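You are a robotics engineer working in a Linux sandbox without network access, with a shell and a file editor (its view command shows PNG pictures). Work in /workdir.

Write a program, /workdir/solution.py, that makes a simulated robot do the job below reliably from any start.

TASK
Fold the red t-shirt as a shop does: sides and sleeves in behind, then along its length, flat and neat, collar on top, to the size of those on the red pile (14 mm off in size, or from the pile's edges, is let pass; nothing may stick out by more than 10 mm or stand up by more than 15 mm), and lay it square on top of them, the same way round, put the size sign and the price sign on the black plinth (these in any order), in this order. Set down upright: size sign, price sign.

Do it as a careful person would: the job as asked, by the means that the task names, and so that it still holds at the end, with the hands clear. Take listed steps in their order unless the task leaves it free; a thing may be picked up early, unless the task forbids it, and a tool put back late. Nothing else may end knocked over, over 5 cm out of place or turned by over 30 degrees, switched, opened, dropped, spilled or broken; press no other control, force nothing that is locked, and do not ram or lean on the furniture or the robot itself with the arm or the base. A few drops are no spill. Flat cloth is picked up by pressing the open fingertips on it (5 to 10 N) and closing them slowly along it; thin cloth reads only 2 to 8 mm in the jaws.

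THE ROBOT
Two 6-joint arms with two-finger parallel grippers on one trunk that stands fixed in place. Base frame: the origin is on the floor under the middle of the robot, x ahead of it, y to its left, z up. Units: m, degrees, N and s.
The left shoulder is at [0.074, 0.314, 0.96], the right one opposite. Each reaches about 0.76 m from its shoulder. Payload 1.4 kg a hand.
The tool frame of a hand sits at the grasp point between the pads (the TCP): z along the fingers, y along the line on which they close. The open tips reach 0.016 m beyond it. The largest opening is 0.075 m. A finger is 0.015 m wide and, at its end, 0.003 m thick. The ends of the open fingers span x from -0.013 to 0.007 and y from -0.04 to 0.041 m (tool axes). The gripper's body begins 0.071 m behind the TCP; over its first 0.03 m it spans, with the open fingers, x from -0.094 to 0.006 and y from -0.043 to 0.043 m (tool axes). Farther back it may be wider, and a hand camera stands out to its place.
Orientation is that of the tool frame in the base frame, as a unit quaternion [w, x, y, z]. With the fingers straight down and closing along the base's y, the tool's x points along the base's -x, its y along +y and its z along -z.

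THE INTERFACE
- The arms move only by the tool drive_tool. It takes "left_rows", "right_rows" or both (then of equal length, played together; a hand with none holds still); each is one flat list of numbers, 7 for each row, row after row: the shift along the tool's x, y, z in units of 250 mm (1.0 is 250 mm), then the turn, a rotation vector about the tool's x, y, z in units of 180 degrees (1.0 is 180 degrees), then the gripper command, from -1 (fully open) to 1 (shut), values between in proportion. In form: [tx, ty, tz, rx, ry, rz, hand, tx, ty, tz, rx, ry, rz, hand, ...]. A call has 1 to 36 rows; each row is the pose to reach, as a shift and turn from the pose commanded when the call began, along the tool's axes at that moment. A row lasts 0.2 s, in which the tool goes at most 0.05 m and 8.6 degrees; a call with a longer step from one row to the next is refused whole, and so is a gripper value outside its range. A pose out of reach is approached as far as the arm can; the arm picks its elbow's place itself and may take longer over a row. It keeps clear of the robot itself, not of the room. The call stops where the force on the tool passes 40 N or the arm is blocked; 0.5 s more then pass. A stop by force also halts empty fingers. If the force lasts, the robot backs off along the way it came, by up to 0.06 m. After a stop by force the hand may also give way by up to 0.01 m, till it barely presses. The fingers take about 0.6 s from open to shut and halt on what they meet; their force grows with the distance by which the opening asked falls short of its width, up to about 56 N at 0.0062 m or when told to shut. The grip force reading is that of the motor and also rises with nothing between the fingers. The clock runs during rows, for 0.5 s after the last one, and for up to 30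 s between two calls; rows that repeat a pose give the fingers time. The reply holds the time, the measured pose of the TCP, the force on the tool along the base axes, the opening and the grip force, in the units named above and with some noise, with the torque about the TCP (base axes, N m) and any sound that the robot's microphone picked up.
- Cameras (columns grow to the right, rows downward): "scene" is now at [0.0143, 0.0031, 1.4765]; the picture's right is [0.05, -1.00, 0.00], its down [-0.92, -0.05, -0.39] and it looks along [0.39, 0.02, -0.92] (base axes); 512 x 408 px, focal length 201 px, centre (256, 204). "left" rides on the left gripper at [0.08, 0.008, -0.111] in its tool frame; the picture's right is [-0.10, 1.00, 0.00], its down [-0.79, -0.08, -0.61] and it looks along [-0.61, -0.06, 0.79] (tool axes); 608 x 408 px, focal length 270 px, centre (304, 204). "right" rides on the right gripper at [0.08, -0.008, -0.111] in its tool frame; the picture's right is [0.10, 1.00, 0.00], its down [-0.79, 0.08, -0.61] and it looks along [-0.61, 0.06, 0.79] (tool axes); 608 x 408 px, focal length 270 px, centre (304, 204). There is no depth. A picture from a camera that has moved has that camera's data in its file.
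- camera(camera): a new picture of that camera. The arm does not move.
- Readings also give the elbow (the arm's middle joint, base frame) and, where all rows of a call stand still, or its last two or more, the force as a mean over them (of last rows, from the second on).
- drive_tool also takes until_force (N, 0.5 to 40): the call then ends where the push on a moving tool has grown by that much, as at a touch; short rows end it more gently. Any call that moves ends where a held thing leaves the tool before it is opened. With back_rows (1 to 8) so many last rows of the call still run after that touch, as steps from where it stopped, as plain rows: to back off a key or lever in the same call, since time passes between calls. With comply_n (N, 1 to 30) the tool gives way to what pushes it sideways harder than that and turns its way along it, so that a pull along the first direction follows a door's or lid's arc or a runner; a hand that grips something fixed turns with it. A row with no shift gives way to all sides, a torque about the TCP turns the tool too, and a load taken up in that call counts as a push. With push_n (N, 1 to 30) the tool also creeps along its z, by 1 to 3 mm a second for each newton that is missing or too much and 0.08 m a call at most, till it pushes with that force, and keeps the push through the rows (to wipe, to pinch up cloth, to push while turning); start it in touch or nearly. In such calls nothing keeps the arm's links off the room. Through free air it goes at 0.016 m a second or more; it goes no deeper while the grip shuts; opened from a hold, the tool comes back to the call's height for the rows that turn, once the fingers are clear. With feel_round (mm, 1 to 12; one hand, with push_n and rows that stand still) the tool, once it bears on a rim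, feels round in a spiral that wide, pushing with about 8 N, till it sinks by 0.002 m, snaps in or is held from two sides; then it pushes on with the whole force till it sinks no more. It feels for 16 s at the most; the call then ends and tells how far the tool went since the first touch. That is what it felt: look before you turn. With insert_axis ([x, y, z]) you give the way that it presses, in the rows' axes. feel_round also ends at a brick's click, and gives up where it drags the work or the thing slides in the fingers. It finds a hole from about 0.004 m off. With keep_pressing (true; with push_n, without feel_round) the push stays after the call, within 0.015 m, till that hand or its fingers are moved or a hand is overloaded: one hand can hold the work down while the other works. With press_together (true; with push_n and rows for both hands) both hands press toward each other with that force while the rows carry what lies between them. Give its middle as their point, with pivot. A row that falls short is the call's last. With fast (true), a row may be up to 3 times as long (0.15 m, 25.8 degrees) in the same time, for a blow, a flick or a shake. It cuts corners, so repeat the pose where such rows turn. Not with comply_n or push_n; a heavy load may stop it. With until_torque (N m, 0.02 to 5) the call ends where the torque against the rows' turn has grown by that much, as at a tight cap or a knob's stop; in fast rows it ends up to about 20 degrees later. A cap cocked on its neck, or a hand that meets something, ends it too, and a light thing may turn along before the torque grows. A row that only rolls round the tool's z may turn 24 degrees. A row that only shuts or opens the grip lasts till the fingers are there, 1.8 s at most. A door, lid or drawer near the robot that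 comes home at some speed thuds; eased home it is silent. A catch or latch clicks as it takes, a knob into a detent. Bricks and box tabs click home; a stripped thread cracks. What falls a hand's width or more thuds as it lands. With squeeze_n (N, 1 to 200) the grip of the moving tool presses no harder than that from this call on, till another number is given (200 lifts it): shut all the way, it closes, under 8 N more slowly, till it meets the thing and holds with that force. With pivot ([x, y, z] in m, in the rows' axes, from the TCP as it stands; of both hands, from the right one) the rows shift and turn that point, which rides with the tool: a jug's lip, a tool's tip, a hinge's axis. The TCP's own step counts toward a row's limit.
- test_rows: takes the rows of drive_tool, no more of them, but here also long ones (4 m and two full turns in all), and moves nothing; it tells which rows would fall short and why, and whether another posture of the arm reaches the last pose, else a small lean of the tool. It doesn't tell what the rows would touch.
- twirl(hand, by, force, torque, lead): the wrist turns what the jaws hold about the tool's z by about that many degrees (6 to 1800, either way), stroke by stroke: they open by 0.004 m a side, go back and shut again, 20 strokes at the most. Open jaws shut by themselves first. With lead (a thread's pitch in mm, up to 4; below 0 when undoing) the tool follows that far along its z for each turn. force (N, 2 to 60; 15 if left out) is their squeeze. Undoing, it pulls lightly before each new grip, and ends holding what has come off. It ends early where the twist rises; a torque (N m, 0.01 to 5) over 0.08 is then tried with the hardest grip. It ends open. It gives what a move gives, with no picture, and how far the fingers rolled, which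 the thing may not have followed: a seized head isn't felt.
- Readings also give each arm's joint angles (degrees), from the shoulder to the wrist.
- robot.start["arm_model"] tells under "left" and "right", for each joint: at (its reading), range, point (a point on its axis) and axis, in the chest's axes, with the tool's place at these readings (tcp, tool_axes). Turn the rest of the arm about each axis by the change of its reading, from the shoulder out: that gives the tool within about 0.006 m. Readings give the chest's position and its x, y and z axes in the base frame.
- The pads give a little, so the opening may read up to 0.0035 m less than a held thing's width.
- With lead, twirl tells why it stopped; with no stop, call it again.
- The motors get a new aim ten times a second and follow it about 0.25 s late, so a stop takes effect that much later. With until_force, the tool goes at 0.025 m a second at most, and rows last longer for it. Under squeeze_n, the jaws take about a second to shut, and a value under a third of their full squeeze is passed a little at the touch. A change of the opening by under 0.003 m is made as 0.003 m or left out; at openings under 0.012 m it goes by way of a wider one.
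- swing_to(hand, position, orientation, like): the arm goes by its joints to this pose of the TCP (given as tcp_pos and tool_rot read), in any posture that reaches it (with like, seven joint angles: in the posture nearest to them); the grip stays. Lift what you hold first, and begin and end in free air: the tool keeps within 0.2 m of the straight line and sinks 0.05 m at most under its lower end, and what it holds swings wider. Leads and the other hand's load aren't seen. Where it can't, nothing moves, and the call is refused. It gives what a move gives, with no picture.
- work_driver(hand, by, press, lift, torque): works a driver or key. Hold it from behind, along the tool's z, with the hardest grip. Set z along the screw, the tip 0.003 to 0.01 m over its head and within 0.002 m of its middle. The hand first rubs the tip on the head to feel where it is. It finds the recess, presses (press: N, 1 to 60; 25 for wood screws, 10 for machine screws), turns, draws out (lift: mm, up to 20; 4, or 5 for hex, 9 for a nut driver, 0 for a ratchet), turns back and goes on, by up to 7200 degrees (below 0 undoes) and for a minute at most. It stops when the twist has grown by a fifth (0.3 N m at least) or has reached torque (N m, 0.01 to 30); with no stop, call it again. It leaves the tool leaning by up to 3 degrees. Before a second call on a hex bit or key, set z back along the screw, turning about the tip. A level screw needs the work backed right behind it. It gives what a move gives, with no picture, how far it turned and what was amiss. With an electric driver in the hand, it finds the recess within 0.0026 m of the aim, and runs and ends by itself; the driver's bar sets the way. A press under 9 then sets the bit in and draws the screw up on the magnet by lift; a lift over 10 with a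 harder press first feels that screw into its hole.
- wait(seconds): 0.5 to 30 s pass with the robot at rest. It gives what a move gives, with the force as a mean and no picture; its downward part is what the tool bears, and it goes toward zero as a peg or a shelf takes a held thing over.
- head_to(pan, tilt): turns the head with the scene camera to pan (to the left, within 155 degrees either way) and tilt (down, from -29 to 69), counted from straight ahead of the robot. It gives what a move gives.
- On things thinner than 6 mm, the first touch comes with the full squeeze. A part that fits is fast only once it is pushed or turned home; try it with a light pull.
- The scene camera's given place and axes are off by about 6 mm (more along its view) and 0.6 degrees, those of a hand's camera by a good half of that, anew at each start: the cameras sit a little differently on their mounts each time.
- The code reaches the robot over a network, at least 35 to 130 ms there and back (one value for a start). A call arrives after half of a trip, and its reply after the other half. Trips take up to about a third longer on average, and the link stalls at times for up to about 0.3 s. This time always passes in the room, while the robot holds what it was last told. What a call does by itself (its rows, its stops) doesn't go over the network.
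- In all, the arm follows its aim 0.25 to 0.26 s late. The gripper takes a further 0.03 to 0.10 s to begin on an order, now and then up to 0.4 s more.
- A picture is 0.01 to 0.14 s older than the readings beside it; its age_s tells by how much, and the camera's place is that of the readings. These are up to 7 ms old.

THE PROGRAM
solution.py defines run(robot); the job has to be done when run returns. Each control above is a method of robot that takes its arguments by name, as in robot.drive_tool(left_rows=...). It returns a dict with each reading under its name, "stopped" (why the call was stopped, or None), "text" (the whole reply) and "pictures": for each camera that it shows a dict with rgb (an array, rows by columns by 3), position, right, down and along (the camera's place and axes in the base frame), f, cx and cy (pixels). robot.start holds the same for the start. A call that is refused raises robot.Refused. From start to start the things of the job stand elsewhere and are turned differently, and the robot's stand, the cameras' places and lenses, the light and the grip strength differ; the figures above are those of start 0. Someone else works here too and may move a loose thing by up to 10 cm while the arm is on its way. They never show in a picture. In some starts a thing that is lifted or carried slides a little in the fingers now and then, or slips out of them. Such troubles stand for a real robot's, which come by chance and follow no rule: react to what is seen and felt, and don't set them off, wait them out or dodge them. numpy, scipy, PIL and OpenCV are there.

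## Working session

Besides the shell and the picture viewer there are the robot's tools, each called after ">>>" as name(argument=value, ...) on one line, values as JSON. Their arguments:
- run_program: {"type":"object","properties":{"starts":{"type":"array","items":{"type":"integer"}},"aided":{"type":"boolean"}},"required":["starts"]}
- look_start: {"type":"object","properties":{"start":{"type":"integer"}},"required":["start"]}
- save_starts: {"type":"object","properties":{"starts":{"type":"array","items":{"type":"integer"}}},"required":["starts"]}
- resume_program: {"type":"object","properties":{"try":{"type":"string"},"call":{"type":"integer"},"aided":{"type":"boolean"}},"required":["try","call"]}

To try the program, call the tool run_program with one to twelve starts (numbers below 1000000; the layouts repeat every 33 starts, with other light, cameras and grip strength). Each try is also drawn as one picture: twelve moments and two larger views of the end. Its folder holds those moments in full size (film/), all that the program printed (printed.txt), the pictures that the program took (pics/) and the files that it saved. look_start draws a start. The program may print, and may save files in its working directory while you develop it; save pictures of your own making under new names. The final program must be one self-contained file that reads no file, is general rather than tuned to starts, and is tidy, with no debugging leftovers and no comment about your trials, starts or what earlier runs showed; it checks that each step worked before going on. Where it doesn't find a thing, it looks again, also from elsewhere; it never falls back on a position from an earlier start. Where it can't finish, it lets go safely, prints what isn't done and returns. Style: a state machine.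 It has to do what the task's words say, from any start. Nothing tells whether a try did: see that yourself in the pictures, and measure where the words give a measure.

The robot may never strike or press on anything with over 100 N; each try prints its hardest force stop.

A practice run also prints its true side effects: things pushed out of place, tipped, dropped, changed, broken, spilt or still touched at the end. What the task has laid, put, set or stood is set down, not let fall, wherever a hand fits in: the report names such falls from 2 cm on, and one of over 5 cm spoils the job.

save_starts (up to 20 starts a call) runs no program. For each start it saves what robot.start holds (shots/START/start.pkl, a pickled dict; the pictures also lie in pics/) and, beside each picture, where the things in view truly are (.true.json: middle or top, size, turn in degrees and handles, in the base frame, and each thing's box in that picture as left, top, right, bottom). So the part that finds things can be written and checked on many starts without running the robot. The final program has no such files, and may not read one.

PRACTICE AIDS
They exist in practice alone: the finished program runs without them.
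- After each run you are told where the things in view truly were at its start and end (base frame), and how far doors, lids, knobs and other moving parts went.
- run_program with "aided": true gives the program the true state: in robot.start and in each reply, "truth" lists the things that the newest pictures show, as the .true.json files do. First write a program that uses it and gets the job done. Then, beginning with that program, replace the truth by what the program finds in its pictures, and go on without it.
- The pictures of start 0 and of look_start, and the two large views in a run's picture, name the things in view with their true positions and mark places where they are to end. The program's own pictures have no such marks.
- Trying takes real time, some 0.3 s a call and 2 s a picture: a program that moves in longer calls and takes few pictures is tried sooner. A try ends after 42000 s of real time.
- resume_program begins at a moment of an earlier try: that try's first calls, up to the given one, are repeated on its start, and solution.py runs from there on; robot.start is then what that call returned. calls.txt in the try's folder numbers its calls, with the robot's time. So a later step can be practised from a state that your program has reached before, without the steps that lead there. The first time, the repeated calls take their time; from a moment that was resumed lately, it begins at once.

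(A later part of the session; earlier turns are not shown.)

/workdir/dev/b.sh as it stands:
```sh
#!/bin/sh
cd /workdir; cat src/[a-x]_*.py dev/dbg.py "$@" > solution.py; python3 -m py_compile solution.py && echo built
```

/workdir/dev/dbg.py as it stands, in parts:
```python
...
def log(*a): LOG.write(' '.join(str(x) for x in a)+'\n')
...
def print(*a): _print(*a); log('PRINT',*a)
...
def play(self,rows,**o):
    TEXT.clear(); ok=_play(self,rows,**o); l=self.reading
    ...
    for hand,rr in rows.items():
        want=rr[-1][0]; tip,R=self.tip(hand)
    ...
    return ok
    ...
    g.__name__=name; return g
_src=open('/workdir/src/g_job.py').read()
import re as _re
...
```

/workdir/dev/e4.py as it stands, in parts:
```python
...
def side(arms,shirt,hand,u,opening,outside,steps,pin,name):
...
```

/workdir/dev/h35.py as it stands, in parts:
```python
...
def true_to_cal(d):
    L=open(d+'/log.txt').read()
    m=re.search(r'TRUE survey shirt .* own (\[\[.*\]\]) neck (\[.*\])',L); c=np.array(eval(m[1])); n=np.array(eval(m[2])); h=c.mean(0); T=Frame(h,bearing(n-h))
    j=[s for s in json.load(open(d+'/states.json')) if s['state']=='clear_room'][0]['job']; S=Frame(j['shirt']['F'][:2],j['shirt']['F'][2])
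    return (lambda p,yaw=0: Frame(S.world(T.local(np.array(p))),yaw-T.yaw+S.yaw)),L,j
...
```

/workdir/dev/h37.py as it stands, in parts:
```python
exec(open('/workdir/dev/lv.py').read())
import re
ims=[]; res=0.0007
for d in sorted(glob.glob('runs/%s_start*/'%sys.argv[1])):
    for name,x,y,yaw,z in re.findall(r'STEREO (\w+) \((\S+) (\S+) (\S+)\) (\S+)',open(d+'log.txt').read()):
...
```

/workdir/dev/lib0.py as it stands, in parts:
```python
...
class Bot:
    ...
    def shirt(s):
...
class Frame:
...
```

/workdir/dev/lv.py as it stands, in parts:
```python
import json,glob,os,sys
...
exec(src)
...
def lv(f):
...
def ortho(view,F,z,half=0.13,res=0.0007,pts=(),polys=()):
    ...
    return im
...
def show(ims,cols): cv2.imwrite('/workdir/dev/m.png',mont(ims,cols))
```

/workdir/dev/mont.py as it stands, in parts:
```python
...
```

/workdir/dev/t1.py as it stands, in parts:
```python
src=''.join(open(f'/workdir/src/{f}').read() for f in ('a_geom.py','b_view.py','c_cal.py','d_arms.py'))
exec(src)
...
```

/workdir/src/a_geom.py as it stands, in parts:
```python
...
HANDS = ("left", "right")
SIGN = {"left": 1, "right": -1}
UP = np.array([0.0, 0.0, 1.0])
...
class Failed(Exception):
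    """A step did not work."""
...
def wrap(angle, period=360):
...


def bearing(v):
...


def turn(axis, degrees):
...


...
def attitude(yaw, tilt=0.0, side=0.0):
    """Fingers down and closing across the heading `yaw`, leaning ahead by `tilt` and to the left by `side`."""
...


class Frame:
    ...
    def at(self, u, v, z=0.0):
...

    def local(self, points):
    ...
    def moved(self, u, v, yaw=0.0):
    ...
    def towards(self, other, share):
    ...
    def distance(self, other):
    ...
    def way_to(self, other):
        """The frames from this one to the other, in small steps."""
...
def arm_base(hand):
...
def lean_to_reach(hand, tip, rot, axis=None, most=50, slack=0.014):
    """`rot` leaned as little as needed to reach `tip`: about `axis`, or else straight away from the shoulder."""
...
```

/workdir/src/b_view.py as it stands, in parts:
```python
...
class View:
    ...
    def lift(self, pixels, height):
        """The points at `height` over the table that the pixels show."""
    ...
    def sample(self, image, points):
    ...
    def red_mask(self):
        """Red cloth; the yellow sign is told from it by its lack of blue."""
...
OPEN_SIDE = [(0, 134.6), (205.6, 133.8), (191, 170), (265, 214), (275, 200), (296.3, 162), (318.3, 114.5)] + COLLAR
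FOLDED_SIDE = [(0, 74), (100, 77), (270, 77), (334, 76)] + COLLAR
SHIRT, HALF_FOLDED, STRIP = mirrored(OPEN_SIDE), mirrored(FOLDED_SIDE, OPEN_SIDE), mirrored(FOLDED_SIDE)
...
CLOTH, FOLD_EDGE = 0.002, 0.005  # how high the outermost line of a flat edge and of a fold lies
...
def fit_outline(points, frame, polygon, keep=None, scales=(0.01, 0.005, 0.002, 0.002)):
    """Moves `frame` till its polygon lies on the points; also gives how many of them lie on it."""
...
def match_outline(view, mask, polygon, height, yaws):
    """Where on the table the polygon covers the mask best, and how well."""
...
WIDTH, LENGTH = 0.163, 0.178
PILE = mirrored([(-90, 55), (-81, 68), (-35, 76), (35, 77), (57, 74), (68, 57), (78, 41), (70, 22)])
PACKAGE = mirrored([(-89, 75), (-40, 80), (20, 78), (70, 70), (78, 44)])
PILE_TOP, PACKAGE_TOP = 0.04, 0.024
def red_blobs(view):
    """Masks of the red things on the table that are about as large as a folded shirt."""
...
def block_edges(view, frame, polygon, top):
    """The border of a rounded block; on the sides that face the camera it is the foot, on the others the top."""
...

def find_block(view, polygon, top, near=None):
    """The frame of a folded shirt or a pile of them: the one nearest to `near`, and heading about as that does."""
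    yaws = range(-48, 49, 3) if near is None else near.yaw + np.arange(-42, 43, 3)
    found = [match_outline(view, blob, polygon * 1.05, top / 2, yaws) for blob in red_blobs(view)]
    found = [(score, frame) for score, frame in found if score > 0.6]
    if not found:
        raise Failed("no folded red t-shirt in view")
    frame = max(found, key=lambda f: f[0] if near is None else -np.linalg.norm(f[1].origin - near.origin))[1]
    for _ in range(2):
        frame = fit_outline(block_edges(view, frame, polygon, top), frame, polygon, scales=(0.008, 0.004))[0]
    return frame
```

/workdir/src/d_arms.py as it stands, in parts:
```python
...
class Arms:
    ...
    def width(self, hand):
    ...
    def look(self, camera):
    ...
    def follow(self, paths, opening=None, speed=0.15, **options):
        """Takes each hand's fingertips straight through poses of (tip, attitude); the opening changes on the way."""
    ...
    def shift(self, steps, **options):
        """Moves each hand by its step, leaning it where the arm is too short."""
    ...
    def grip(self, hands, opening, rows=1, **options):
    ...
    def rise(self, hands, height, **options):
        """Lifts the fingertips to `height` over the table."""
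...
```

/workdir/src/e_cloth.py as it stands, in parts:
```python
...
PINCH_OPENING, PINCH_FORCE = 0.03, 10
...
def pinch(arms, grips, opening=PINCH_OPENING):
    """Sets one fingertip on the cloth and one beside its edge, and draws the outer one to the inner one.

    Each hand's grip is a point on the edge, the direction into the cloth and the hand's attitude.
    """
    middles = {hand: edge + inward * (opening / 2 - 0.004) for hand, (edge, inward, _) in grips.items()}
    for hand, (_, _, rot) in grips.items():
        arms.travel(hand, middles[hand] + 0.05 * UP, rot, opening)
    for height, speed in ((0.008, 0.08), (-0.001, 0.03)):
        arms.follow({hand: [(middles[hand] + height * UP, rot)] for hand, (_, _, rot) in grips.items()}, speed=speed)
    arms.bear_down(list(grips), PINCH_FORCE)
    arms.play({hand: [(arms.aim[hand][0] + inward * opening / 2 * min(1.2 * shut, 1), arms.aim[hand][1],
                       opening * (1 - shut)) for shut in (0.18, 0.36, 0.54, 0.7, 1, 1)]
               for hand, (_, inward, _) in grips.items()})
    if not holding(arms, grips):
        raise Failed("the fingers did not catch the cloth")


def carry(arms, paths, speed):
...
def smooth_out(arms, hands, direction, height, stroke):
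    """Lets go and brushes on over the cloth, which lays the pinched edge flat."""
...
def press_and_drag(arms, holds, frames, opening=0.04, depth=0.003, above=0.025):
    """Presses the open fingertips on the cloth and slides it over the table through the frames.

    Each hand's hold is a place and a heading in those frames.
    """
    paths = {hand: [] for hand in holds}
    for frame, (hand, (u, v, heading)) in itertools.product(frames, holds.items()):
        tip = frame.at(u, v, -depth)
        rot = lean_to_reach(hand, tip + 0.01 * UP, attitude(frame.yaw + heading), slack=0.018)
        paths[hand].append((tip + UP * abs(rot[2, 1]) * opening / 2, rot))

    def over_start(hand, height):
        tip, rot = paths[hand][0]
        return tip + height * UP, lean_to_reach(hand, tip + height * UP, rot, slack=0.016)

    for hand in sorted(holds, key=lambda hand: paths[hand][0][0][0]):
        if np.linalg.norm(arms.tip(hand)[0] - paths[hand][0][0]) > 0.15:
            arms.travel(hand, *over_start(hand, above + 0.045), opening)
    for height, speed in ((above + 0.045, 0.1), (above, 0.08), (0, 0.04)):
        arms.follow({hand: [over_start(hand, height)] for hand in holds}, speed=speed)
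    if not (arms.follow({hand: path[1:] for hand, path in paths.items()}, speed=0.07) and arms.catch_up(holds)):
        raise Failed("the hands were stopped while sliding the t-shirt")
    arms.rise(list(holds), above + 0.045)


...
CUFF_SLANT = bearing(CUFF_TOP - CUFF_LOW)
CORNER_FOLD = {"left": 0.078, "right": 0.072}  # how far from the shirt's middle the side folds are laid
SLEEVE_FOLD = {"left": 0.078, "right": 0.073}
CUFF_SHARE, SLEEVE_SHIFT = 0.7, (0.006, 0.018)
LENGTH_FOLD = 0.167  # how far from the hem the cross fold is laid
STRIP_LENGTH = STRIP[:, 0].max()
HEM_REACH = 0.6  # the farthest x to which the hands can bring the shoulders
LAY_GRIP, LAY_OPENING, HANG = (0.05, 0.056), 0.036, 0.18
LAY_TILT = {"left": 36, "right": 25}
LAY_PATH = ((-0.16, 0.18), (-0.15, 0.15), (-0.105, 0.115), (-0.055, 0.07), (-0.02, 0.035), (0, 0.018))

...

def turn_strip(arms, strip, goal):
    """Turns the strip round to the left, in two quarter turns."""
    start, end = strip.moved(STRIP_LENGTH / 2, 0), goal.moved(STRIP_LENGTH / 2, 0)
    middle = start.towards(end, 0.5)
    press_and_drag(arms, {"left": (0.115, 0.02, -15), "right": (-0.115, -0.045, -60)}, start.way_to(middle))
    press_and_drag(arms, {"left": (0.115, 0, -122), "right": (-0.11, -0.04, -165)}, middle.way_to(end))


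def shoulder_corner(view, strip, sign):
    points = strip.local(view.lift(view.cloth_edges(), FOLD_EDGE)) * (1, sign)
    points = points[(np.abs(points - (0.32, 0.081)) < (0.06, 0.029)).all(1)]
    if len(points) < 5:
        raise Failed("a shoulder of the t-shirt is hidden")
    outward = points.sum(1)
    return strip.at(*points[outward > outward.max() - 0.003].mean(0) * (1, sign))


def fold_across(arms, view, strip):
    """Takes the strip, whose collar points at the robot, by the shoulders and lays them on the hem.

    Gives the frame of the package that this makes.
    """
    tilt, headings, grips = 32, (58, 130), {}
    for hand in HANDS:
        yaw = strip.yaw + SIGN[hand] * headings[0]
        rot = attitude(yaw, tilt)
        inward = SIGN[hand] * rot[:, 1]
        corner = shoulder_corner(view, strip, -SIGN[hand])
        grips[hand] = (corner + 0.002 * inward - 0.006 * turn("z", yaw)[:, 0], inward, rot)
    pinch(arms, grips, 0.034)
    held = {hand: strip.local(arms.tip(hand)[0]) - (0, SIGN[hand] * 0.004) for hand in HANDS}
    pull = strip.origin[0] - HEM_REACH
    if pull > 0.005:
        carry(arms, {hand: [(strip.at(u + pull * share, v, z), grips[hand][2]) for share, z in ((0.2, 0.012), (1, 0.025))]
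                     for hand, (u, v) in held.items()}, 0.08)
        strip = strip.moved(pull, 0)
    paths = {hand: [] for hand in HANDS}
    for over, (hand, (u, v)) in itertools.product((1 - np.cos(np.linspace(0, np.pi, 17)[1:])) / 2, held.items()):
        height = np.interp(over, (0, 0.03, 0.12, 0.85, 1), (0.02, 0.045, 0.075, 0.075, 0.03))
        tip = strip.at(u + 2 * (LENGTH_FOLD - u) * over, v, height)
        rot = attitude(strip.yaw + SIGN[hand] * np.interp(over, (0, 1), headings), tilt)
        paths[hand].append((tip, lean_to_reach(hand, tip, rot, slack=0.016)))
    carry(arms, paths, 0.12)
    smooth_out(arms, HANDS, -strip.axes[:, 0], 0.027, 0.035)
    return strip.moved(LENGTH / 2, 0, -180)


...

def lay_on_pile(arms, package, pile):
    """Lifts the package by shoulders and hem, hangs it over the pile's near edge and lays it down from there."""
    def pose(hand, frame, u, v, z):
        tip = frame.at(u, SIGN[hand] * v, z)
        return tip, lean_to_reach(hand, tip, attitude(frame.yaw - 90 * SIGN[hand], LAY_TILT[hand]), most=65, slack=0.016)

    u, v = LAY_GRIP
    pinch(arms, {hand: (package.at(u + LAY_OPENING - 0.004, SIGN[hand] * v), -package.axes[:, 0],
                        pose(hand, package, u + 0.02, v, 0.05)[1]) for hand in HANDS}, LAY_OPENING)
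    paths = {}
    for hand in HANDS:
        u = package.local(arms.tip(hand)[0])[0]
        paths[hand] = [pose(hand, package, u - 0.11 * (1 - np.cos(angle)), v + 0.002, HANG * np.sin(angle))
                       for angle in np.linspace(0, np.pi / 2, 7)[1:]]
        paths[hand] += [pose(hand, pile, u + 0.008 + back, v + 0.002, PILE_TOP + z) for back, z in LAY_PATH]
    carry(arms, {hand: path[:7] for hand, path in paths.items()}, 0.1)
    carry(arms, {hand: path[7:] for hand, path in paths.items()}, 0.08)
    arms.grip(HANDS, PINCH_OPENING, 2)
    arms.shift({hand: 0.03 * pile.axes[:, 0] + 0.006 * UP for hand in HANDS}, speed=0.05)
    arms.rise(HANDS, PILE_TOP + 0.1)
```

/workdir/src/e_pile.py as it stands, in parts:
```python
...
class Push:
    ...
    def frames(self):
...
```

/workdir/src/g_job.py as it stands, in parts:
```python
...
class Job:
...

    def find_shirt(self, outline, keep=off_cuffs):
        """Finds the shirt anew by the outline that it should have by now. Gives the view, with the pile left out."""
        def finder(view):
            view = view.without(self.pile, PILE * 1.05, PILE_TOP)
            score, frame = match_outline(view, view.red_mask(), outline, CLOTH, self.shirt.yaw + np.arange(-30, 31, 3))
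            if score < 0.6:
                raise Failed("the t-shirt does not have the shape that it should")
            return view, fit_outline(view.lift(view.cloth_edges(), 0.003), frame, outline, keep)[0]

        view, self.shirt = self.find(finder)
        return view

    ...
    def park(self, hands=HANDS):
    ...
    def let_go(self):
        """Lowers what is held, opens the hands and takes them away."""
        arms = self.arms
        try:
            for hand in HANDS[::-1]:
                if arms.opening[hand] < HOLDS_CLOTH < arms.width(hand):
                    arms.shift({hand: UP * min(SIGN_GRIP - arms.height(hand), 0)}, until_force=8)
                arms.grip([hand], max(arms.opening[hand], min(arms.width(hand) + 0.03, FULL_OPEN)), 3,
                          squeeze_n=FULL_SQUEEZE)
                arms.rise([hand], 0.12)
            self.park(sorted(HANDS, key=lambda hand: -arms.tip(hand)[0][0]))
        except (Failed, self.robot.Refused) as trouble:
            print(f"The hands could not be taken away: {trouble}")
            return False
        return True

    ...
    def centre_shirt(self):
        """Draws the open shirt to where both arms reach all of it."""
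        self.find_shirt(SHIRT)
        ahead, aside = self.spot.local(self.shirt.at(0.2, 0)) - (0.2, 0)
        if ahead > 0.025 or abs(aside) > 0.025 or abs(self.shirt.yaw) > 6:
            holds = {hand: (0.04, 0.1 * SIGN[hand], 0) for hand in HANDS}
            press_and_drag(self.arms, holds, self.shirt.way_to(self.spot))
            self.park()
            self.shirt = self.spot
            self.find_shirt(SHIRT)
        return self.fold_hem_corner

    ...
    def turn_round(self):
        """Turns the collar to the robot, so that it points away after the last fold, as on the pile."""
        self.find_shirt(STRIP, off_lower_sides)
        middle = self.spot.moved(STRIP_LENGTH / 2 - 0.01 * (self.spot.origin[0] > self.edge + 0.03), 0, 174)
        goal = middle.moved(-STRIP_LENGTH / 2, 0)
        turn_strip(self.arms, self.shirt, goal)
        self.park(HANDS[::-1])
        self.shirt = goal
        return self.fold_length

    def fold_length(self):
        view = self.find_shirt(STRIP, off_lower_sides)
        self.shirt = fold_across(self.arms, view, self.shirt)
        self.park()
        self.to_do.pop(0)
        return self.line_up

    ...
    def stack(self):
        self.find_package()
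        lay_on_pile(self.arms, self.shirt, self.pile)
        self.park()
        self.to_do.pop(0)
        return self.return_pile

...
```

View /workdir/dev/m.png

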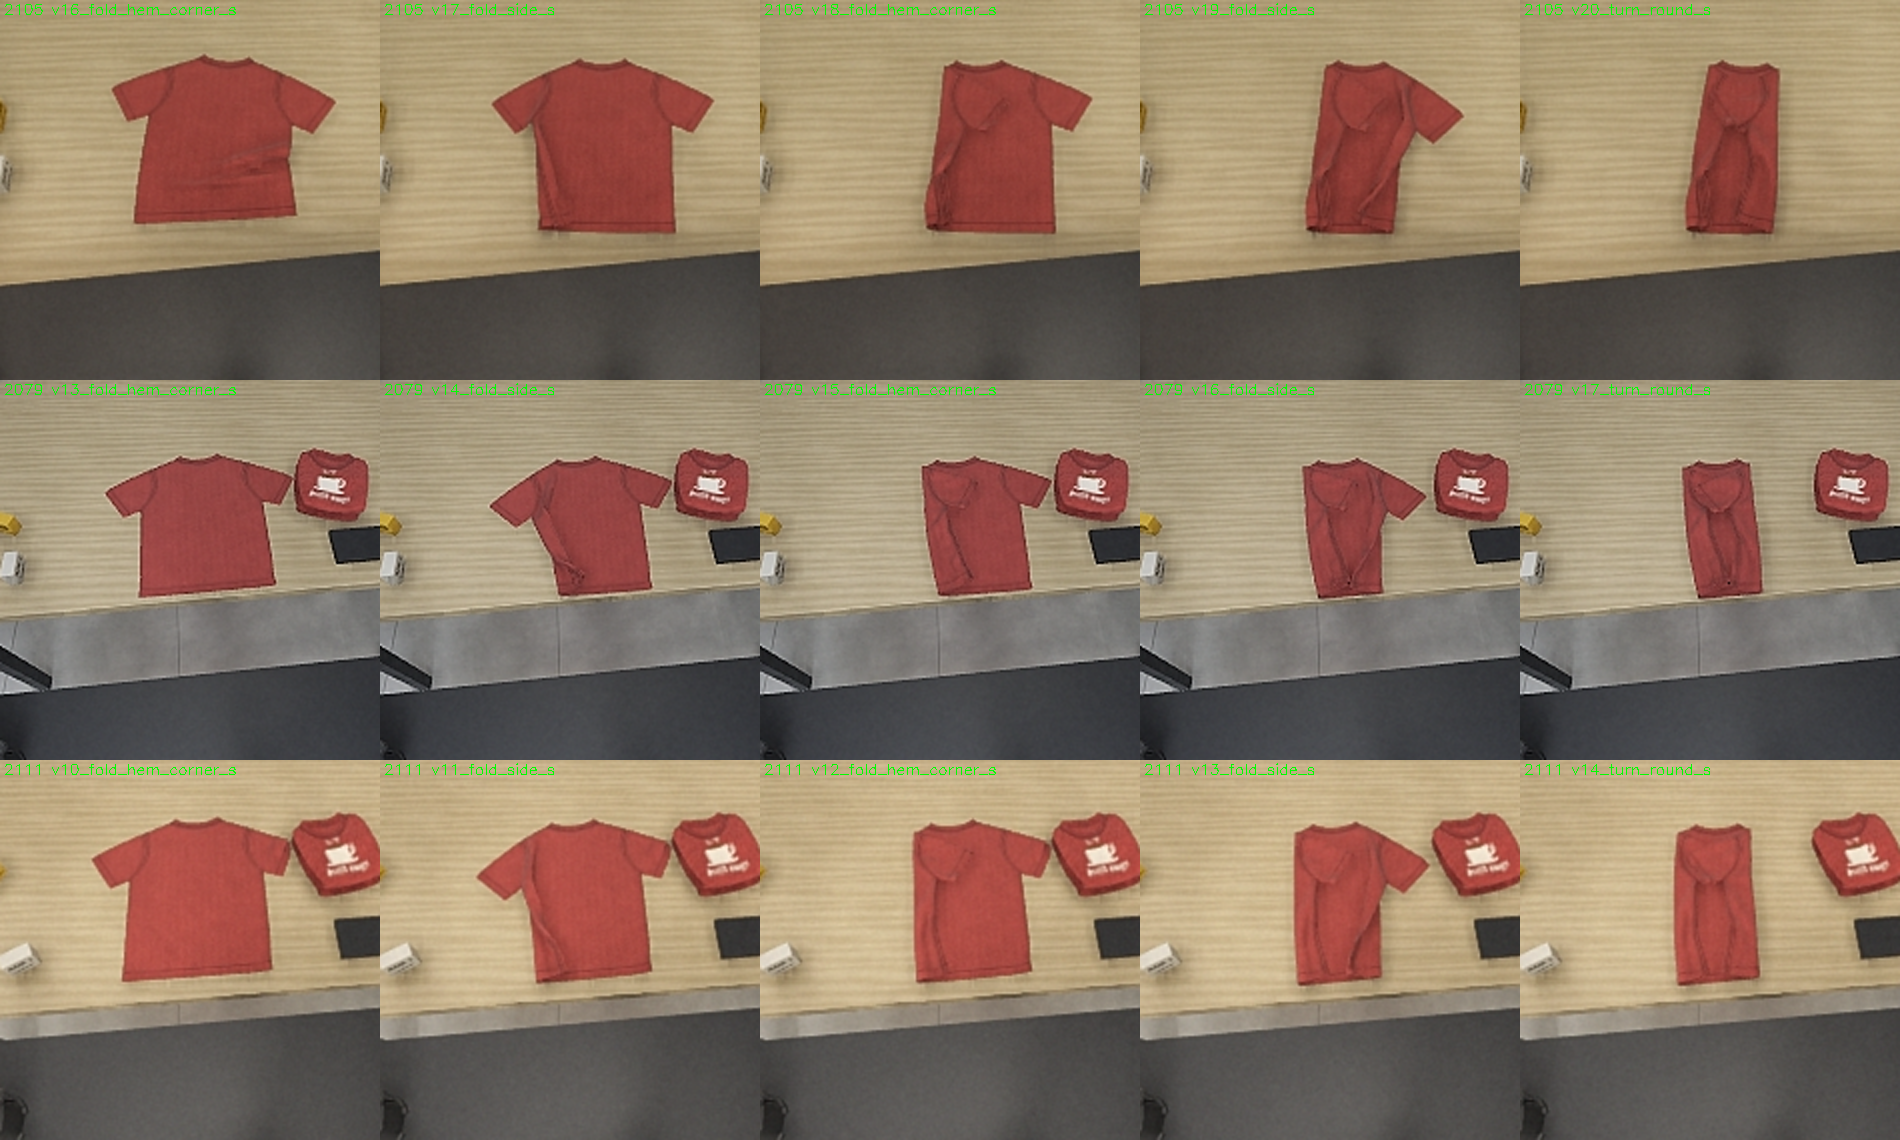

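```bash
cd /workdir; cat > dev/h38.py <<'E'
exec(open('/workdir/dev/lv.py').read())
import re
ims=[]
for d in sorted(glob.glob('runs/%s_start*'%sys.argv[1])):
    L=open(d+'/log.txt').read()
    m=re.findall(r'pic (v\d+_centre_shirt_s)\n  found \((\S+) (\S+) (\S+)\)',L)
    if len(m)<2: continue
    a,b=[Frame((float(k[1]),float(k[2])),float(k[3])) for k in (m[0],m[-1])]; F=b.moved(0.175,0); v=lv(d+'/'+m[-1][0]+'.png')
    im=ortho(v,F,0.002,0.23,0.0017,polys=[SHIRT-(0.175,0)]); cv2.putText(im,d.split('start')[-1]+' %.0f %.0f %.0f>%.0f'%(*(b.origin-a.origin)[:2]*1000,a.yaw,b.yaw),(2,12),0,0.45,(255,0,0),1); ims.append(im)
show(ims,7)
E
python3 dev/h38.py '0[45][690]'
```

```text
(no output)
```

View /workdir/dev/m.png

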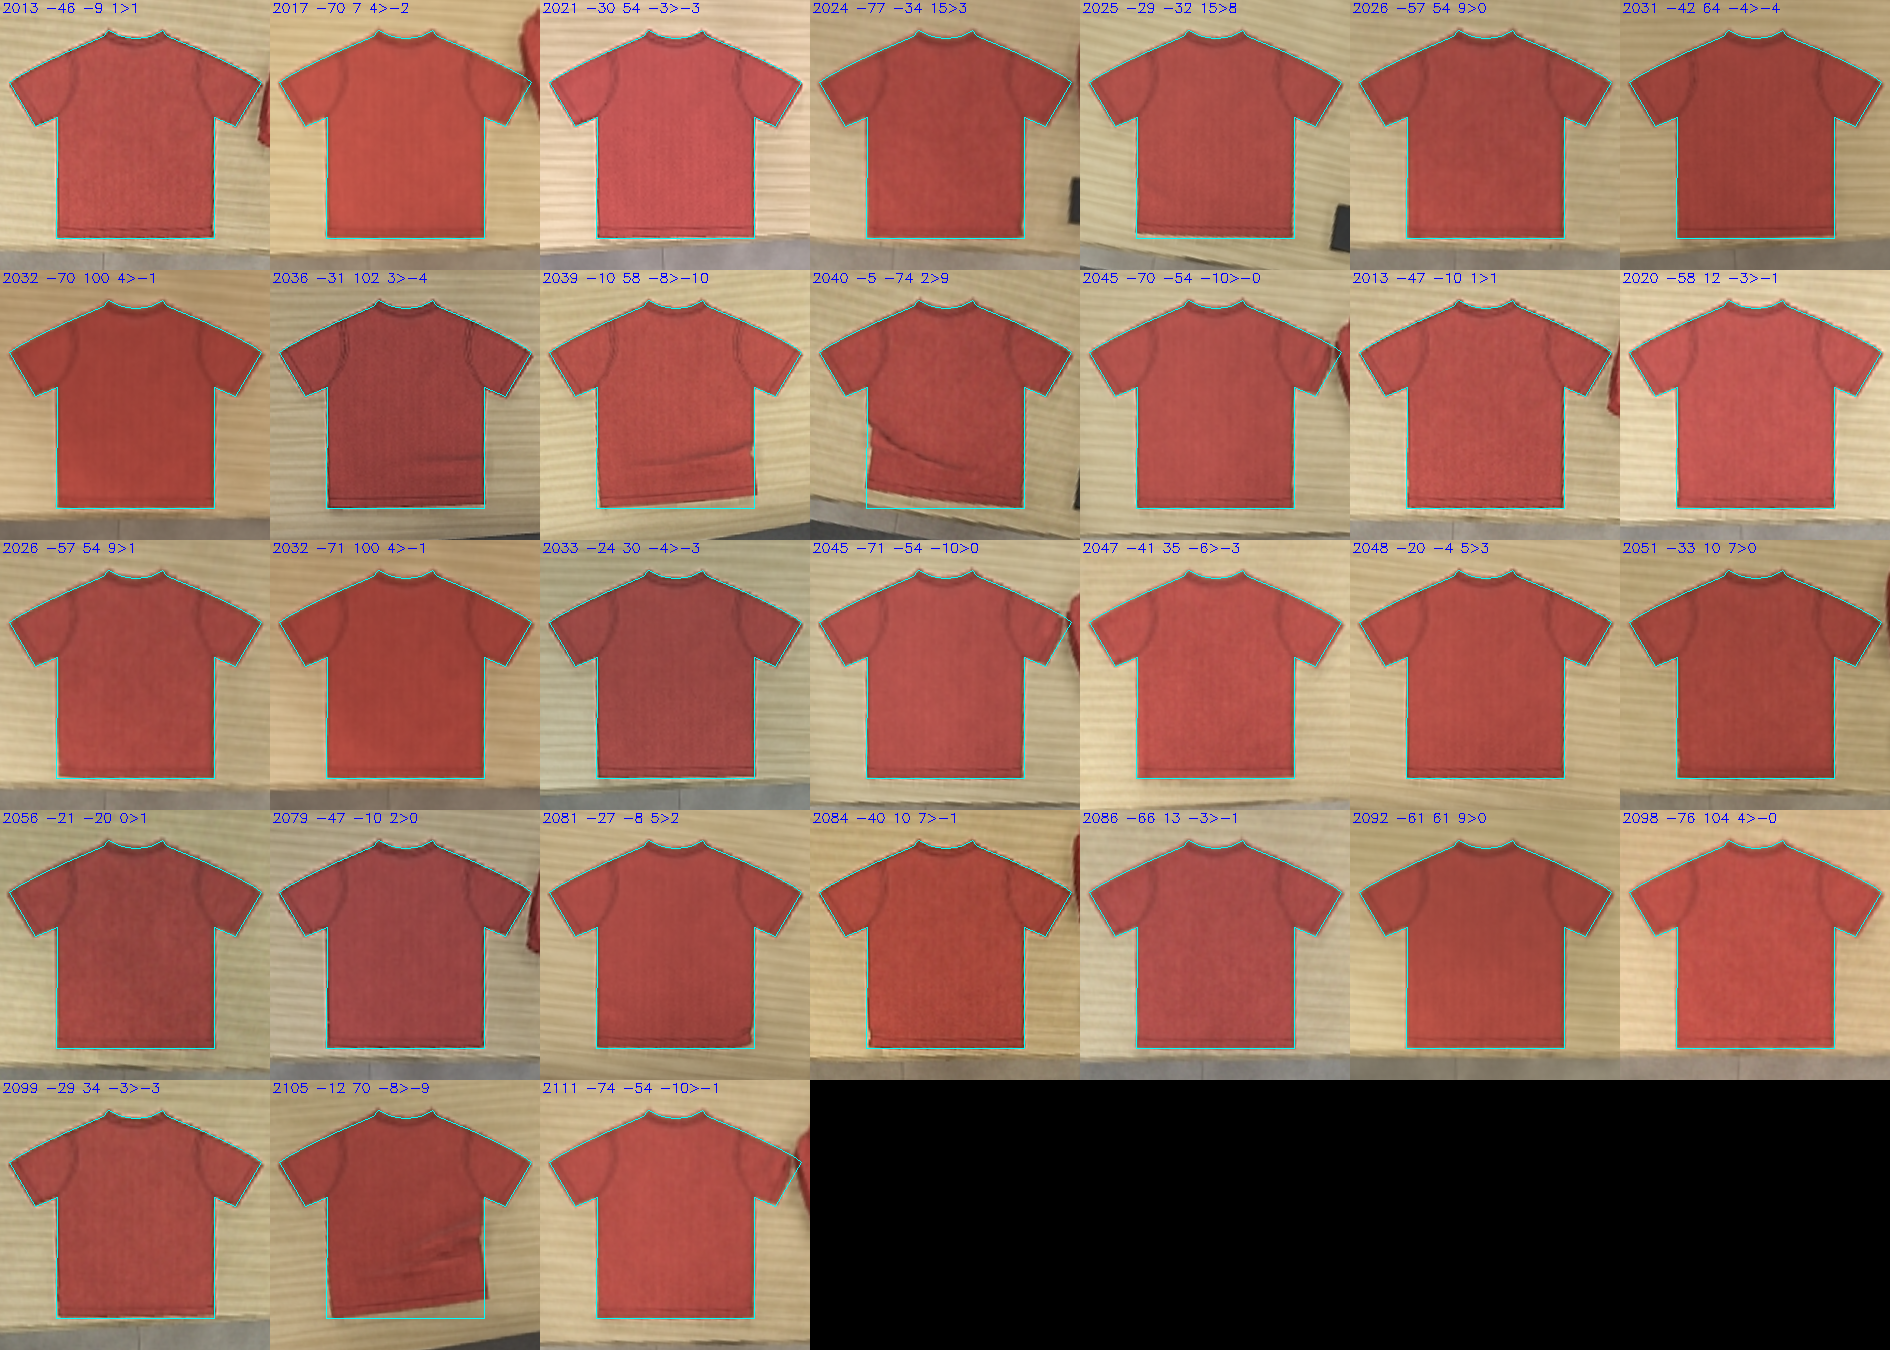

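```bash
cd /workdir; cat > dev/ed.py <<'E'
def ed(p,*pairs):
    p='/workdir/src/'+p; s=open(p).read()
    for a,b in zip(pairs[::2],pairs[1::2]):
        assert s.count(a)==1,(s.count(a),a); s=s.replace(a,b)
    open(p,'w').write(s)
def between(p,a,b,new):
    p='/workdir/src/'+p; s=open(p).read(); i=s.index(a); j=s.index(b,i) if b else len(s); open(p,'w').write(s[:i]+new+s[j:])
E
python3 - <<'E'
exec(open('/workdir/dev/ed.py').read())
ed('b_view.py',"FOLDED_SIDE = [(0, 74), (100, 77), (270, 77), (334, 76)]","FOLDED_SIDE = [(0, 70), (100, 74), (270, 75), (334, 74)]")
between('b_view.py','def find_block',None,'''def find_block(view, polygon, top, near=None):
    """The frame of a folded shirt or a pile of them, the one nearest to `near`. It heads from the print to the collar."""
    found = []
    for blob in red_blobs(view):
        pixels = view.pixels()[blob & ~view.red_mask()]
        frame = match_outline(view, blob, polygon * 1.05, top / 2, range(0, 90, 10))[1]
        if frame and len(pixels) > 20:
            heading = bearing(frame.origin - view.lift(pixels, top).mean(0))
            found.append(match_outline(view, blob, polygon * 1.05, top / 2, heading + np.arange(-33, 34, 3)))
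    found = [(score, frame) for score, frame in found if score > 0.6]
    if not found:
        raise Failed("no folded red t-shirt in view")
    frame = max(found, key=lambda f: f[0] if near is None else -f[1].distance(near))[1]
    for _ in range(2):
        frame = fit_outline(block_edges(view, frame, polygon, top), frame, polygon, scales=(0.008, 0.004))[0]
    return frame
''')
ed('e_cloth.py',
'''    arms.play({hand: [(arms.aim[hand][0] + inward * opening / 2 * min(1.2 * shut, 1), arms.aim[hand][1],
                       opening * (1 - shut)) for shut in (0.18, 0.36, 0.54, 0.7, 1, 1)]
               for hand, (_, inward, _) in grips.items()})
''','''    stages = [*np.arange(0.0055, 0.75 * opening, 0.0055) / opening, 1, 1]
    arms.play({hand: [(arms.aim[hand][0] + inward * opening / 2 * min(1.2 * shut + 0.1, 1), arms.aim[hand][1],
                       opening * (1 - shut)) for shut in stages] for hand, (_, inward, _) in grips.items()})
''',
"Each hand's hold is a place and a heading in those frames.","Each hand's hold is a place and a heading in those frames, and a lean to the side.",
"(hand, (u, v, heading)) in itertools.product(frames","(hand, (u, v, heading, side)) in itertools.product(frames",
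"attitude(frame.yaw + heading), slack=0.018)","attitude(frame.yaw + heading, 0, side), slack=0.018)",
'{"left": 0.078, "right": 0.072}','{"left": 0.08, "right": 0.069}',
'{"left": 0.078, "right": 0.073}','{"left": 0.075, "right": 0.07}',
'''LAY_GRIP, LAY_OPENING, HANG = (0.05, 0.056), 0.036, 0.18
LAY_TILT = {"left": 36, "right": 25}
''','''LAY_GRIP, LAY_OPENING, HANG = (0.042, 0.053), 0.046, 0.18
LAY_TILT = {"left": 36, "right": 30}
LAY_SCOOP = 9  # the lean that puts the outer finger on the table while the inner one is on all the layers
HOLDS_PACKAGE = 0.003
''',
'''    tilt, headings, grips = 32, (58, 130), {}
    for hand in HANDS:
        yaw = strip.yaw + SIGN[hand] * headings[0]
        rot = attitude(yaw, tilt)
        inward = SIGN[hand] * rot[:, 1]
        corner = shoulder_corner(view, strip, -SIGN[hand])
        grips[hand] = (corner + 0.002 * inward - 0.006 * turn("z", yaw)[:, 0], inward, rot)
''','''    tilt, grips, yaws = 32, {}, {}
    for hand in HANDS:
        corner, yaw = shoulder_corner(view, strip, -SIGN[hand]), strip.yaw + SIGN[hand] * 58
        roll = wrap(yaw - bearing(corner - arm_base(hand)))
        yaw += np.clip(roll, -100, 100) - roll
        rot, yaws[hand] = attitude(yaw, tilt), (yaw, strip.yaw + SIGN[hand] * 130)
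        inward = SIGN[hand] * rot[:, 1]
        grips[hand] = (corner + 0.002 * inward - 0.006 * turn("z", yaw)[:, 0], inward, rot)
''',
"attitude(strip.yaw + SIGN[hand] * np.interp(over, (0, 1), headings), tilt)","attitude(np.interp(over, (0, 1), yaws[hand]), tilt)",
"return strip.moved(LENGTH / 2, 0, -180)","return strip.moved(LENGTH_FOLD - LENGTH / 2, 0, -180)")
between('e_cloth.py','def turn_strip','def shoulder_corner','''def quarter_turn(arms, strip, goal):
    """Turns the strip to the left: half way to the goal, or from there to the goal."""
    start, end = strip.moved(STRIP_LENGTH / 2, 0), goal.moved(STRIP_LENGTH / 2, 0)
    if end.yaw - start.yaw > 110:
        holds, end = {"left": (0.115, 0.02, -15, 0), "right": (-0.115, -0.045, -60, 0)}, start.towards(end, 0.5)
    else:
        holds = {"left": (0.115, -0.02, -122, -8), "right": (-0.11, -0.04, -165, 0)}
    press_and_drag(arms, holds, start.way_to(end))


''')
between('e_cloth.py','def lay_on_pile',None,'''def lay_pose(hand, frame, u, v, z, scoop=0.0):
    """A hand's pose at its side of a folded shirt, closing along the shirt's length."""
    tip = frame.at(u, SIGN[hand] * v, z)
    rot = frame.axes @ turn("y", scoop) @ attitude(-90 * SIGN[hand], LAY_TILT[hand])
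    return tip, lean_to_reach(hand, tip, rot, most=65, slack=0.016)


def hem_left_behind(arms, hand, package):
    view = arms.look(hand)
    places = np.array([[package.at(u, SIGN[hand] * v) for u in (0.035, 0.045, 0.055)] for v in (0.02, 0.035, 0.05)])
    return view.sample(view.red_mask().astype(np.float32), places).mean() > 0.3


def lift_package(arms, package):
    """Takes the package by shoulders and hem and lifts it till it hangs. Gives the u at which each hand holds it."""
    u, v = LAY_GRIP
    pinch(arms, {hand: (package.at(u + LAY_OPENING - 0.004, SIGN[hand] * v), -package.axes[:, 0],
                        lay_pose(hand, package, u + 0.02, v, 0.05, LAY_SCOOP)[1]) for hand in HANDS}, LAY_OPENING)
    held = {hand: package.local(arms.tip(hand)[0])[0] for hand in HANDS}

    def arcs(*angles):
        return {hand: [lay_pose(hand, package, held[hand] - 0.11 * (1 - np.cos(angle)), v + 0.002, HANG * np.sin(angle),
                                LAY_SCOOP * np.cos(angle)) for angle in np.radians(angles)] for hand in HANDS}

    arms.follow(arcs(15, 30), speed=0.1)
    if any(arms.width(hand) < HOLDS_PACKAGE or hem_left_behind(arms, hand, package) for hand in HANDS):
        arms.follow(arcs(15, 6), speed=0.1)
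        smooth_out(arms, HANDS, package.axes[:, 0], 0.02, 0.04)
        raise Failed("the fingers did not catch all the layers")
    carry(arms, arcs(45, 60, 75, 90), 0.1)
    return held


def lay_on_pile(arms, held, pile):
    """Hangs the package over the pile's near edge and lays it down from there."""
    paths = {hand: [lay_pose(hand, pile, u + 0.008 + back, LAY_GRIP[1] + 0.002, PILE_TOP + z) for back, z in LAY_PATH]
             for hand, u in held.items()}
    carry(arms, {hand: path[:1] for hand, path in paths.items()}, 0.1)
    carry(arms, {hand: path[1:] for hand, path in paths.items()}, 0.08)
    arms.grip(HANDS, PINCH_OPENING, 2)
    arms.shift({hand: 0.04 * pile.axes[:, 0] + 0.006 * UP for hand in HANDS}, speed=0.05)
    arms.rise(HANDS, PILE_TOP + 0.06)


def pat_down(arms, pile):
    """Presses the bulges out of the side folds of the shirt on the pile."""
    arms.grip(HANDS, LAY_OPENING)
    for u in (0.005, -0.048):
        arms.follow({hand: [lay_pose(hand, pile, u, 0.058, PILE_TOP + z) for z in (0.05, 0.004, 0.004, 0.05)]
                     for hand in HANDS}, speed=0.07)
    arms.rise(HANDS, PILE_TOP + 0.1)
''')
ed('g_job.py',
'''    def find_shirt(self, outline, keep=off_cuffs):
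''','''    def find_shirt(self, outline, keep=off_cuffs, turned=0):
''',
'''            score, frame = match_outline(view, view.red_mask(), outline, CLOTH, self.shirt.yaw + np.arange(-30, 31, 3))
''','''            yaws = self.shirt.yaw + np.arange(-30, turned + 31, 3)
            score, frame = match_outline(view, view.red_mask(), outline, CLOTH, yaws)
''',
"until_force=8)","until_force=25)",
'''            holds = {hand: (0.04, 0.1 * SIGN[hand], 0) for hand in HANDS}
''','''            u = 0.04 if ahead > 0.45 * abs(aside) else 0.17  # drawn sideways by its hem, it would wrinkle
            holds = {hand: (u, 0.1 * SIGN[hand], 0, 0) for hand in HANDS}
''',
'''        lay_on_pile(self.arms, self.shirt, self.pile)
        self.park()
''','''        lay_on_pile(self.arms, lift_package(self.arms, self.shirt), self.pile)
        pat_down(self.arms, self.pile)
        self.park()
''')
between('g_job.py','        self.find_shirt(STRIP, off_lower_sides)\n        middle','    def fold_length','''        self.find_shirt(STRIP, off_lower_sides, turned=90)
        if self.shirt.yaw > 160:
            return self.fold_length
        middle = self.spot.moved(STRIP_LENGTH / 2 - 0.01 * (self.spot.origin[0] > self.edge + 0.03), 0, 176)
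        quarter_turn(self.arms, self.shirt, middle.moved(-STRIP_LENGTH / 2, 0))
        self.park(HANDS[::-1])
        return self.turn_round

''')
E
cat dev/fake2.py; cat >> dev/fake2.py <<'E'
hem_left_behind=lambda *a:False
_q=quarter_turn
def quarter_turn(arms,strip,goal):
    _q(arms,strip,goal); L=STRIP_LENGTH/2
    J[0].shirt=strip.moved(L,0).towards(goal.moved(L,0),0.5).moved(0,0,-2).moved(-L,0) if goal.yaw-strip.yaw>110 else goal.moved(L,0,-float(os.environ.get('LAG',4))).moved(-L,0)
E
cat > dev/h39.py <<'E'
exec(open('/workdir/dev/lv.py').read())
import re
# heading from the print against the fitted heading, on all scene pictures with a pile or a package
out=[]
for f in sorted(glob.glob('runs/0[45][690]_start*/v*_s.png')):
    if not re.search('v01_survey|line_up|fetch_pile|return_pile',f): continue
    v=lv(f)
    for blob in red_blobs(v):
        px=v.pixels()[blob&~v.red_mask()]; s,F=match_outline(v,blob,PILE*1.05,0.02,range(0,90,10))
        top=0.024 if F.origin[1]>-0.07 else 0.06 if 'return' in f else 0.04; poly=PACKAGE if top<0.03 else PILE
        F=match_outline(v,blob,poly*1.05,top/2,range(0,90,10))[1]
        try: G=find_block(v,poly,top,F); h=bearing(F.origin-v.lift(px,top).mean(0)); out.append((round(wrap(h-G.yaw)),len(px),round(G.yaw),top,f[5:]))
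        except Failed as e: print(f,e)
out.sort(); print(len(out),out[:5],out[-5:],min(o[1] for o in out))
E
python3 dev/h39.py
```

```text
find_block=lambda view,poly,top,near=None:near
359 [(-45, 290, 14, 0.06, '050_start2105/v34_return_pile_s.png'), (-41, 253, 89, 0.04, '050_start2098/v30_fetch_pile_s.png'), (-36, 244, 96, 0.04, '050_start2098/v29_fetch_pile_s.png'), (-34, 219, 91, 0.04, '050_start2098/v27_fetch_pile_s.png'), (-29, 229, 105, 0.04, '050_start2098/v28_fetch_pile_s.png')] [(34, 244, -6, 0.024, '046_start2040/v30_line_up_s.png'), (34, 246, -6, 0.024, '046_start2040/v25_line_up_s.png'), (35, 222, -134, 0.06, '050_start2105/v38_return_pile_s.png'), (41, 246, -6, 0.024, '046_start2040/v35_line_up_s.png'), (47, 265, 37, 0.06, '050_start2098/v39_return_pile_s.png')] 165
```

```bash
cd /workdir; dev/b.sh; time (seq 0 32 | LAG=9 timeout 570 xargs -P2 -I{} python3 dev/fake.py {} 1 2>&1 | grep -v "job is done" | cut -c1-200 | tr '\n' ' ')
```

```text
built
0 END t 454.6 1 END t 479.3 3 END t 420.5 2 END t 431.8 4 END t 423.5 5 END t 452.1 6 END t 475.1 7 END t 502.3 9 END t 458.9 8 END t 531.6 10 END t 445.1 11 END t 402.7 12 END t 431.5 13 END t 543.8 14 END t 512.1 15 END t 463.1 17 END t 465.9 16 END t 555.2 18 END t 505.3 20 END t 530.4 19 END t 607.2 21 END t 492.5 22 END t 494.8 23 END t 492.2 24 END t 486.1 25 END t 468.3 26 END t 499.6 27 END t 431.1 28 END t 510.7 29 END t 447.4 30 END t 515.9 fold_length: the left hand can't reach [0.32 0.16 0.79] fold_length: the left hand can't reach [0.32 0.16 0.79] fold_length: the left hand can't reach [0.32 0.16 0.79] fold_length: the left hand can't reach [0.32 0.16 0.79] Not done: folding the t-shirt, laying it on the pile, putting the signs on the plinth 32 END t 191.1 31 END t 450.1 
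real	2m44.035s
user	5m20.167s
sys	0m2.811s
```

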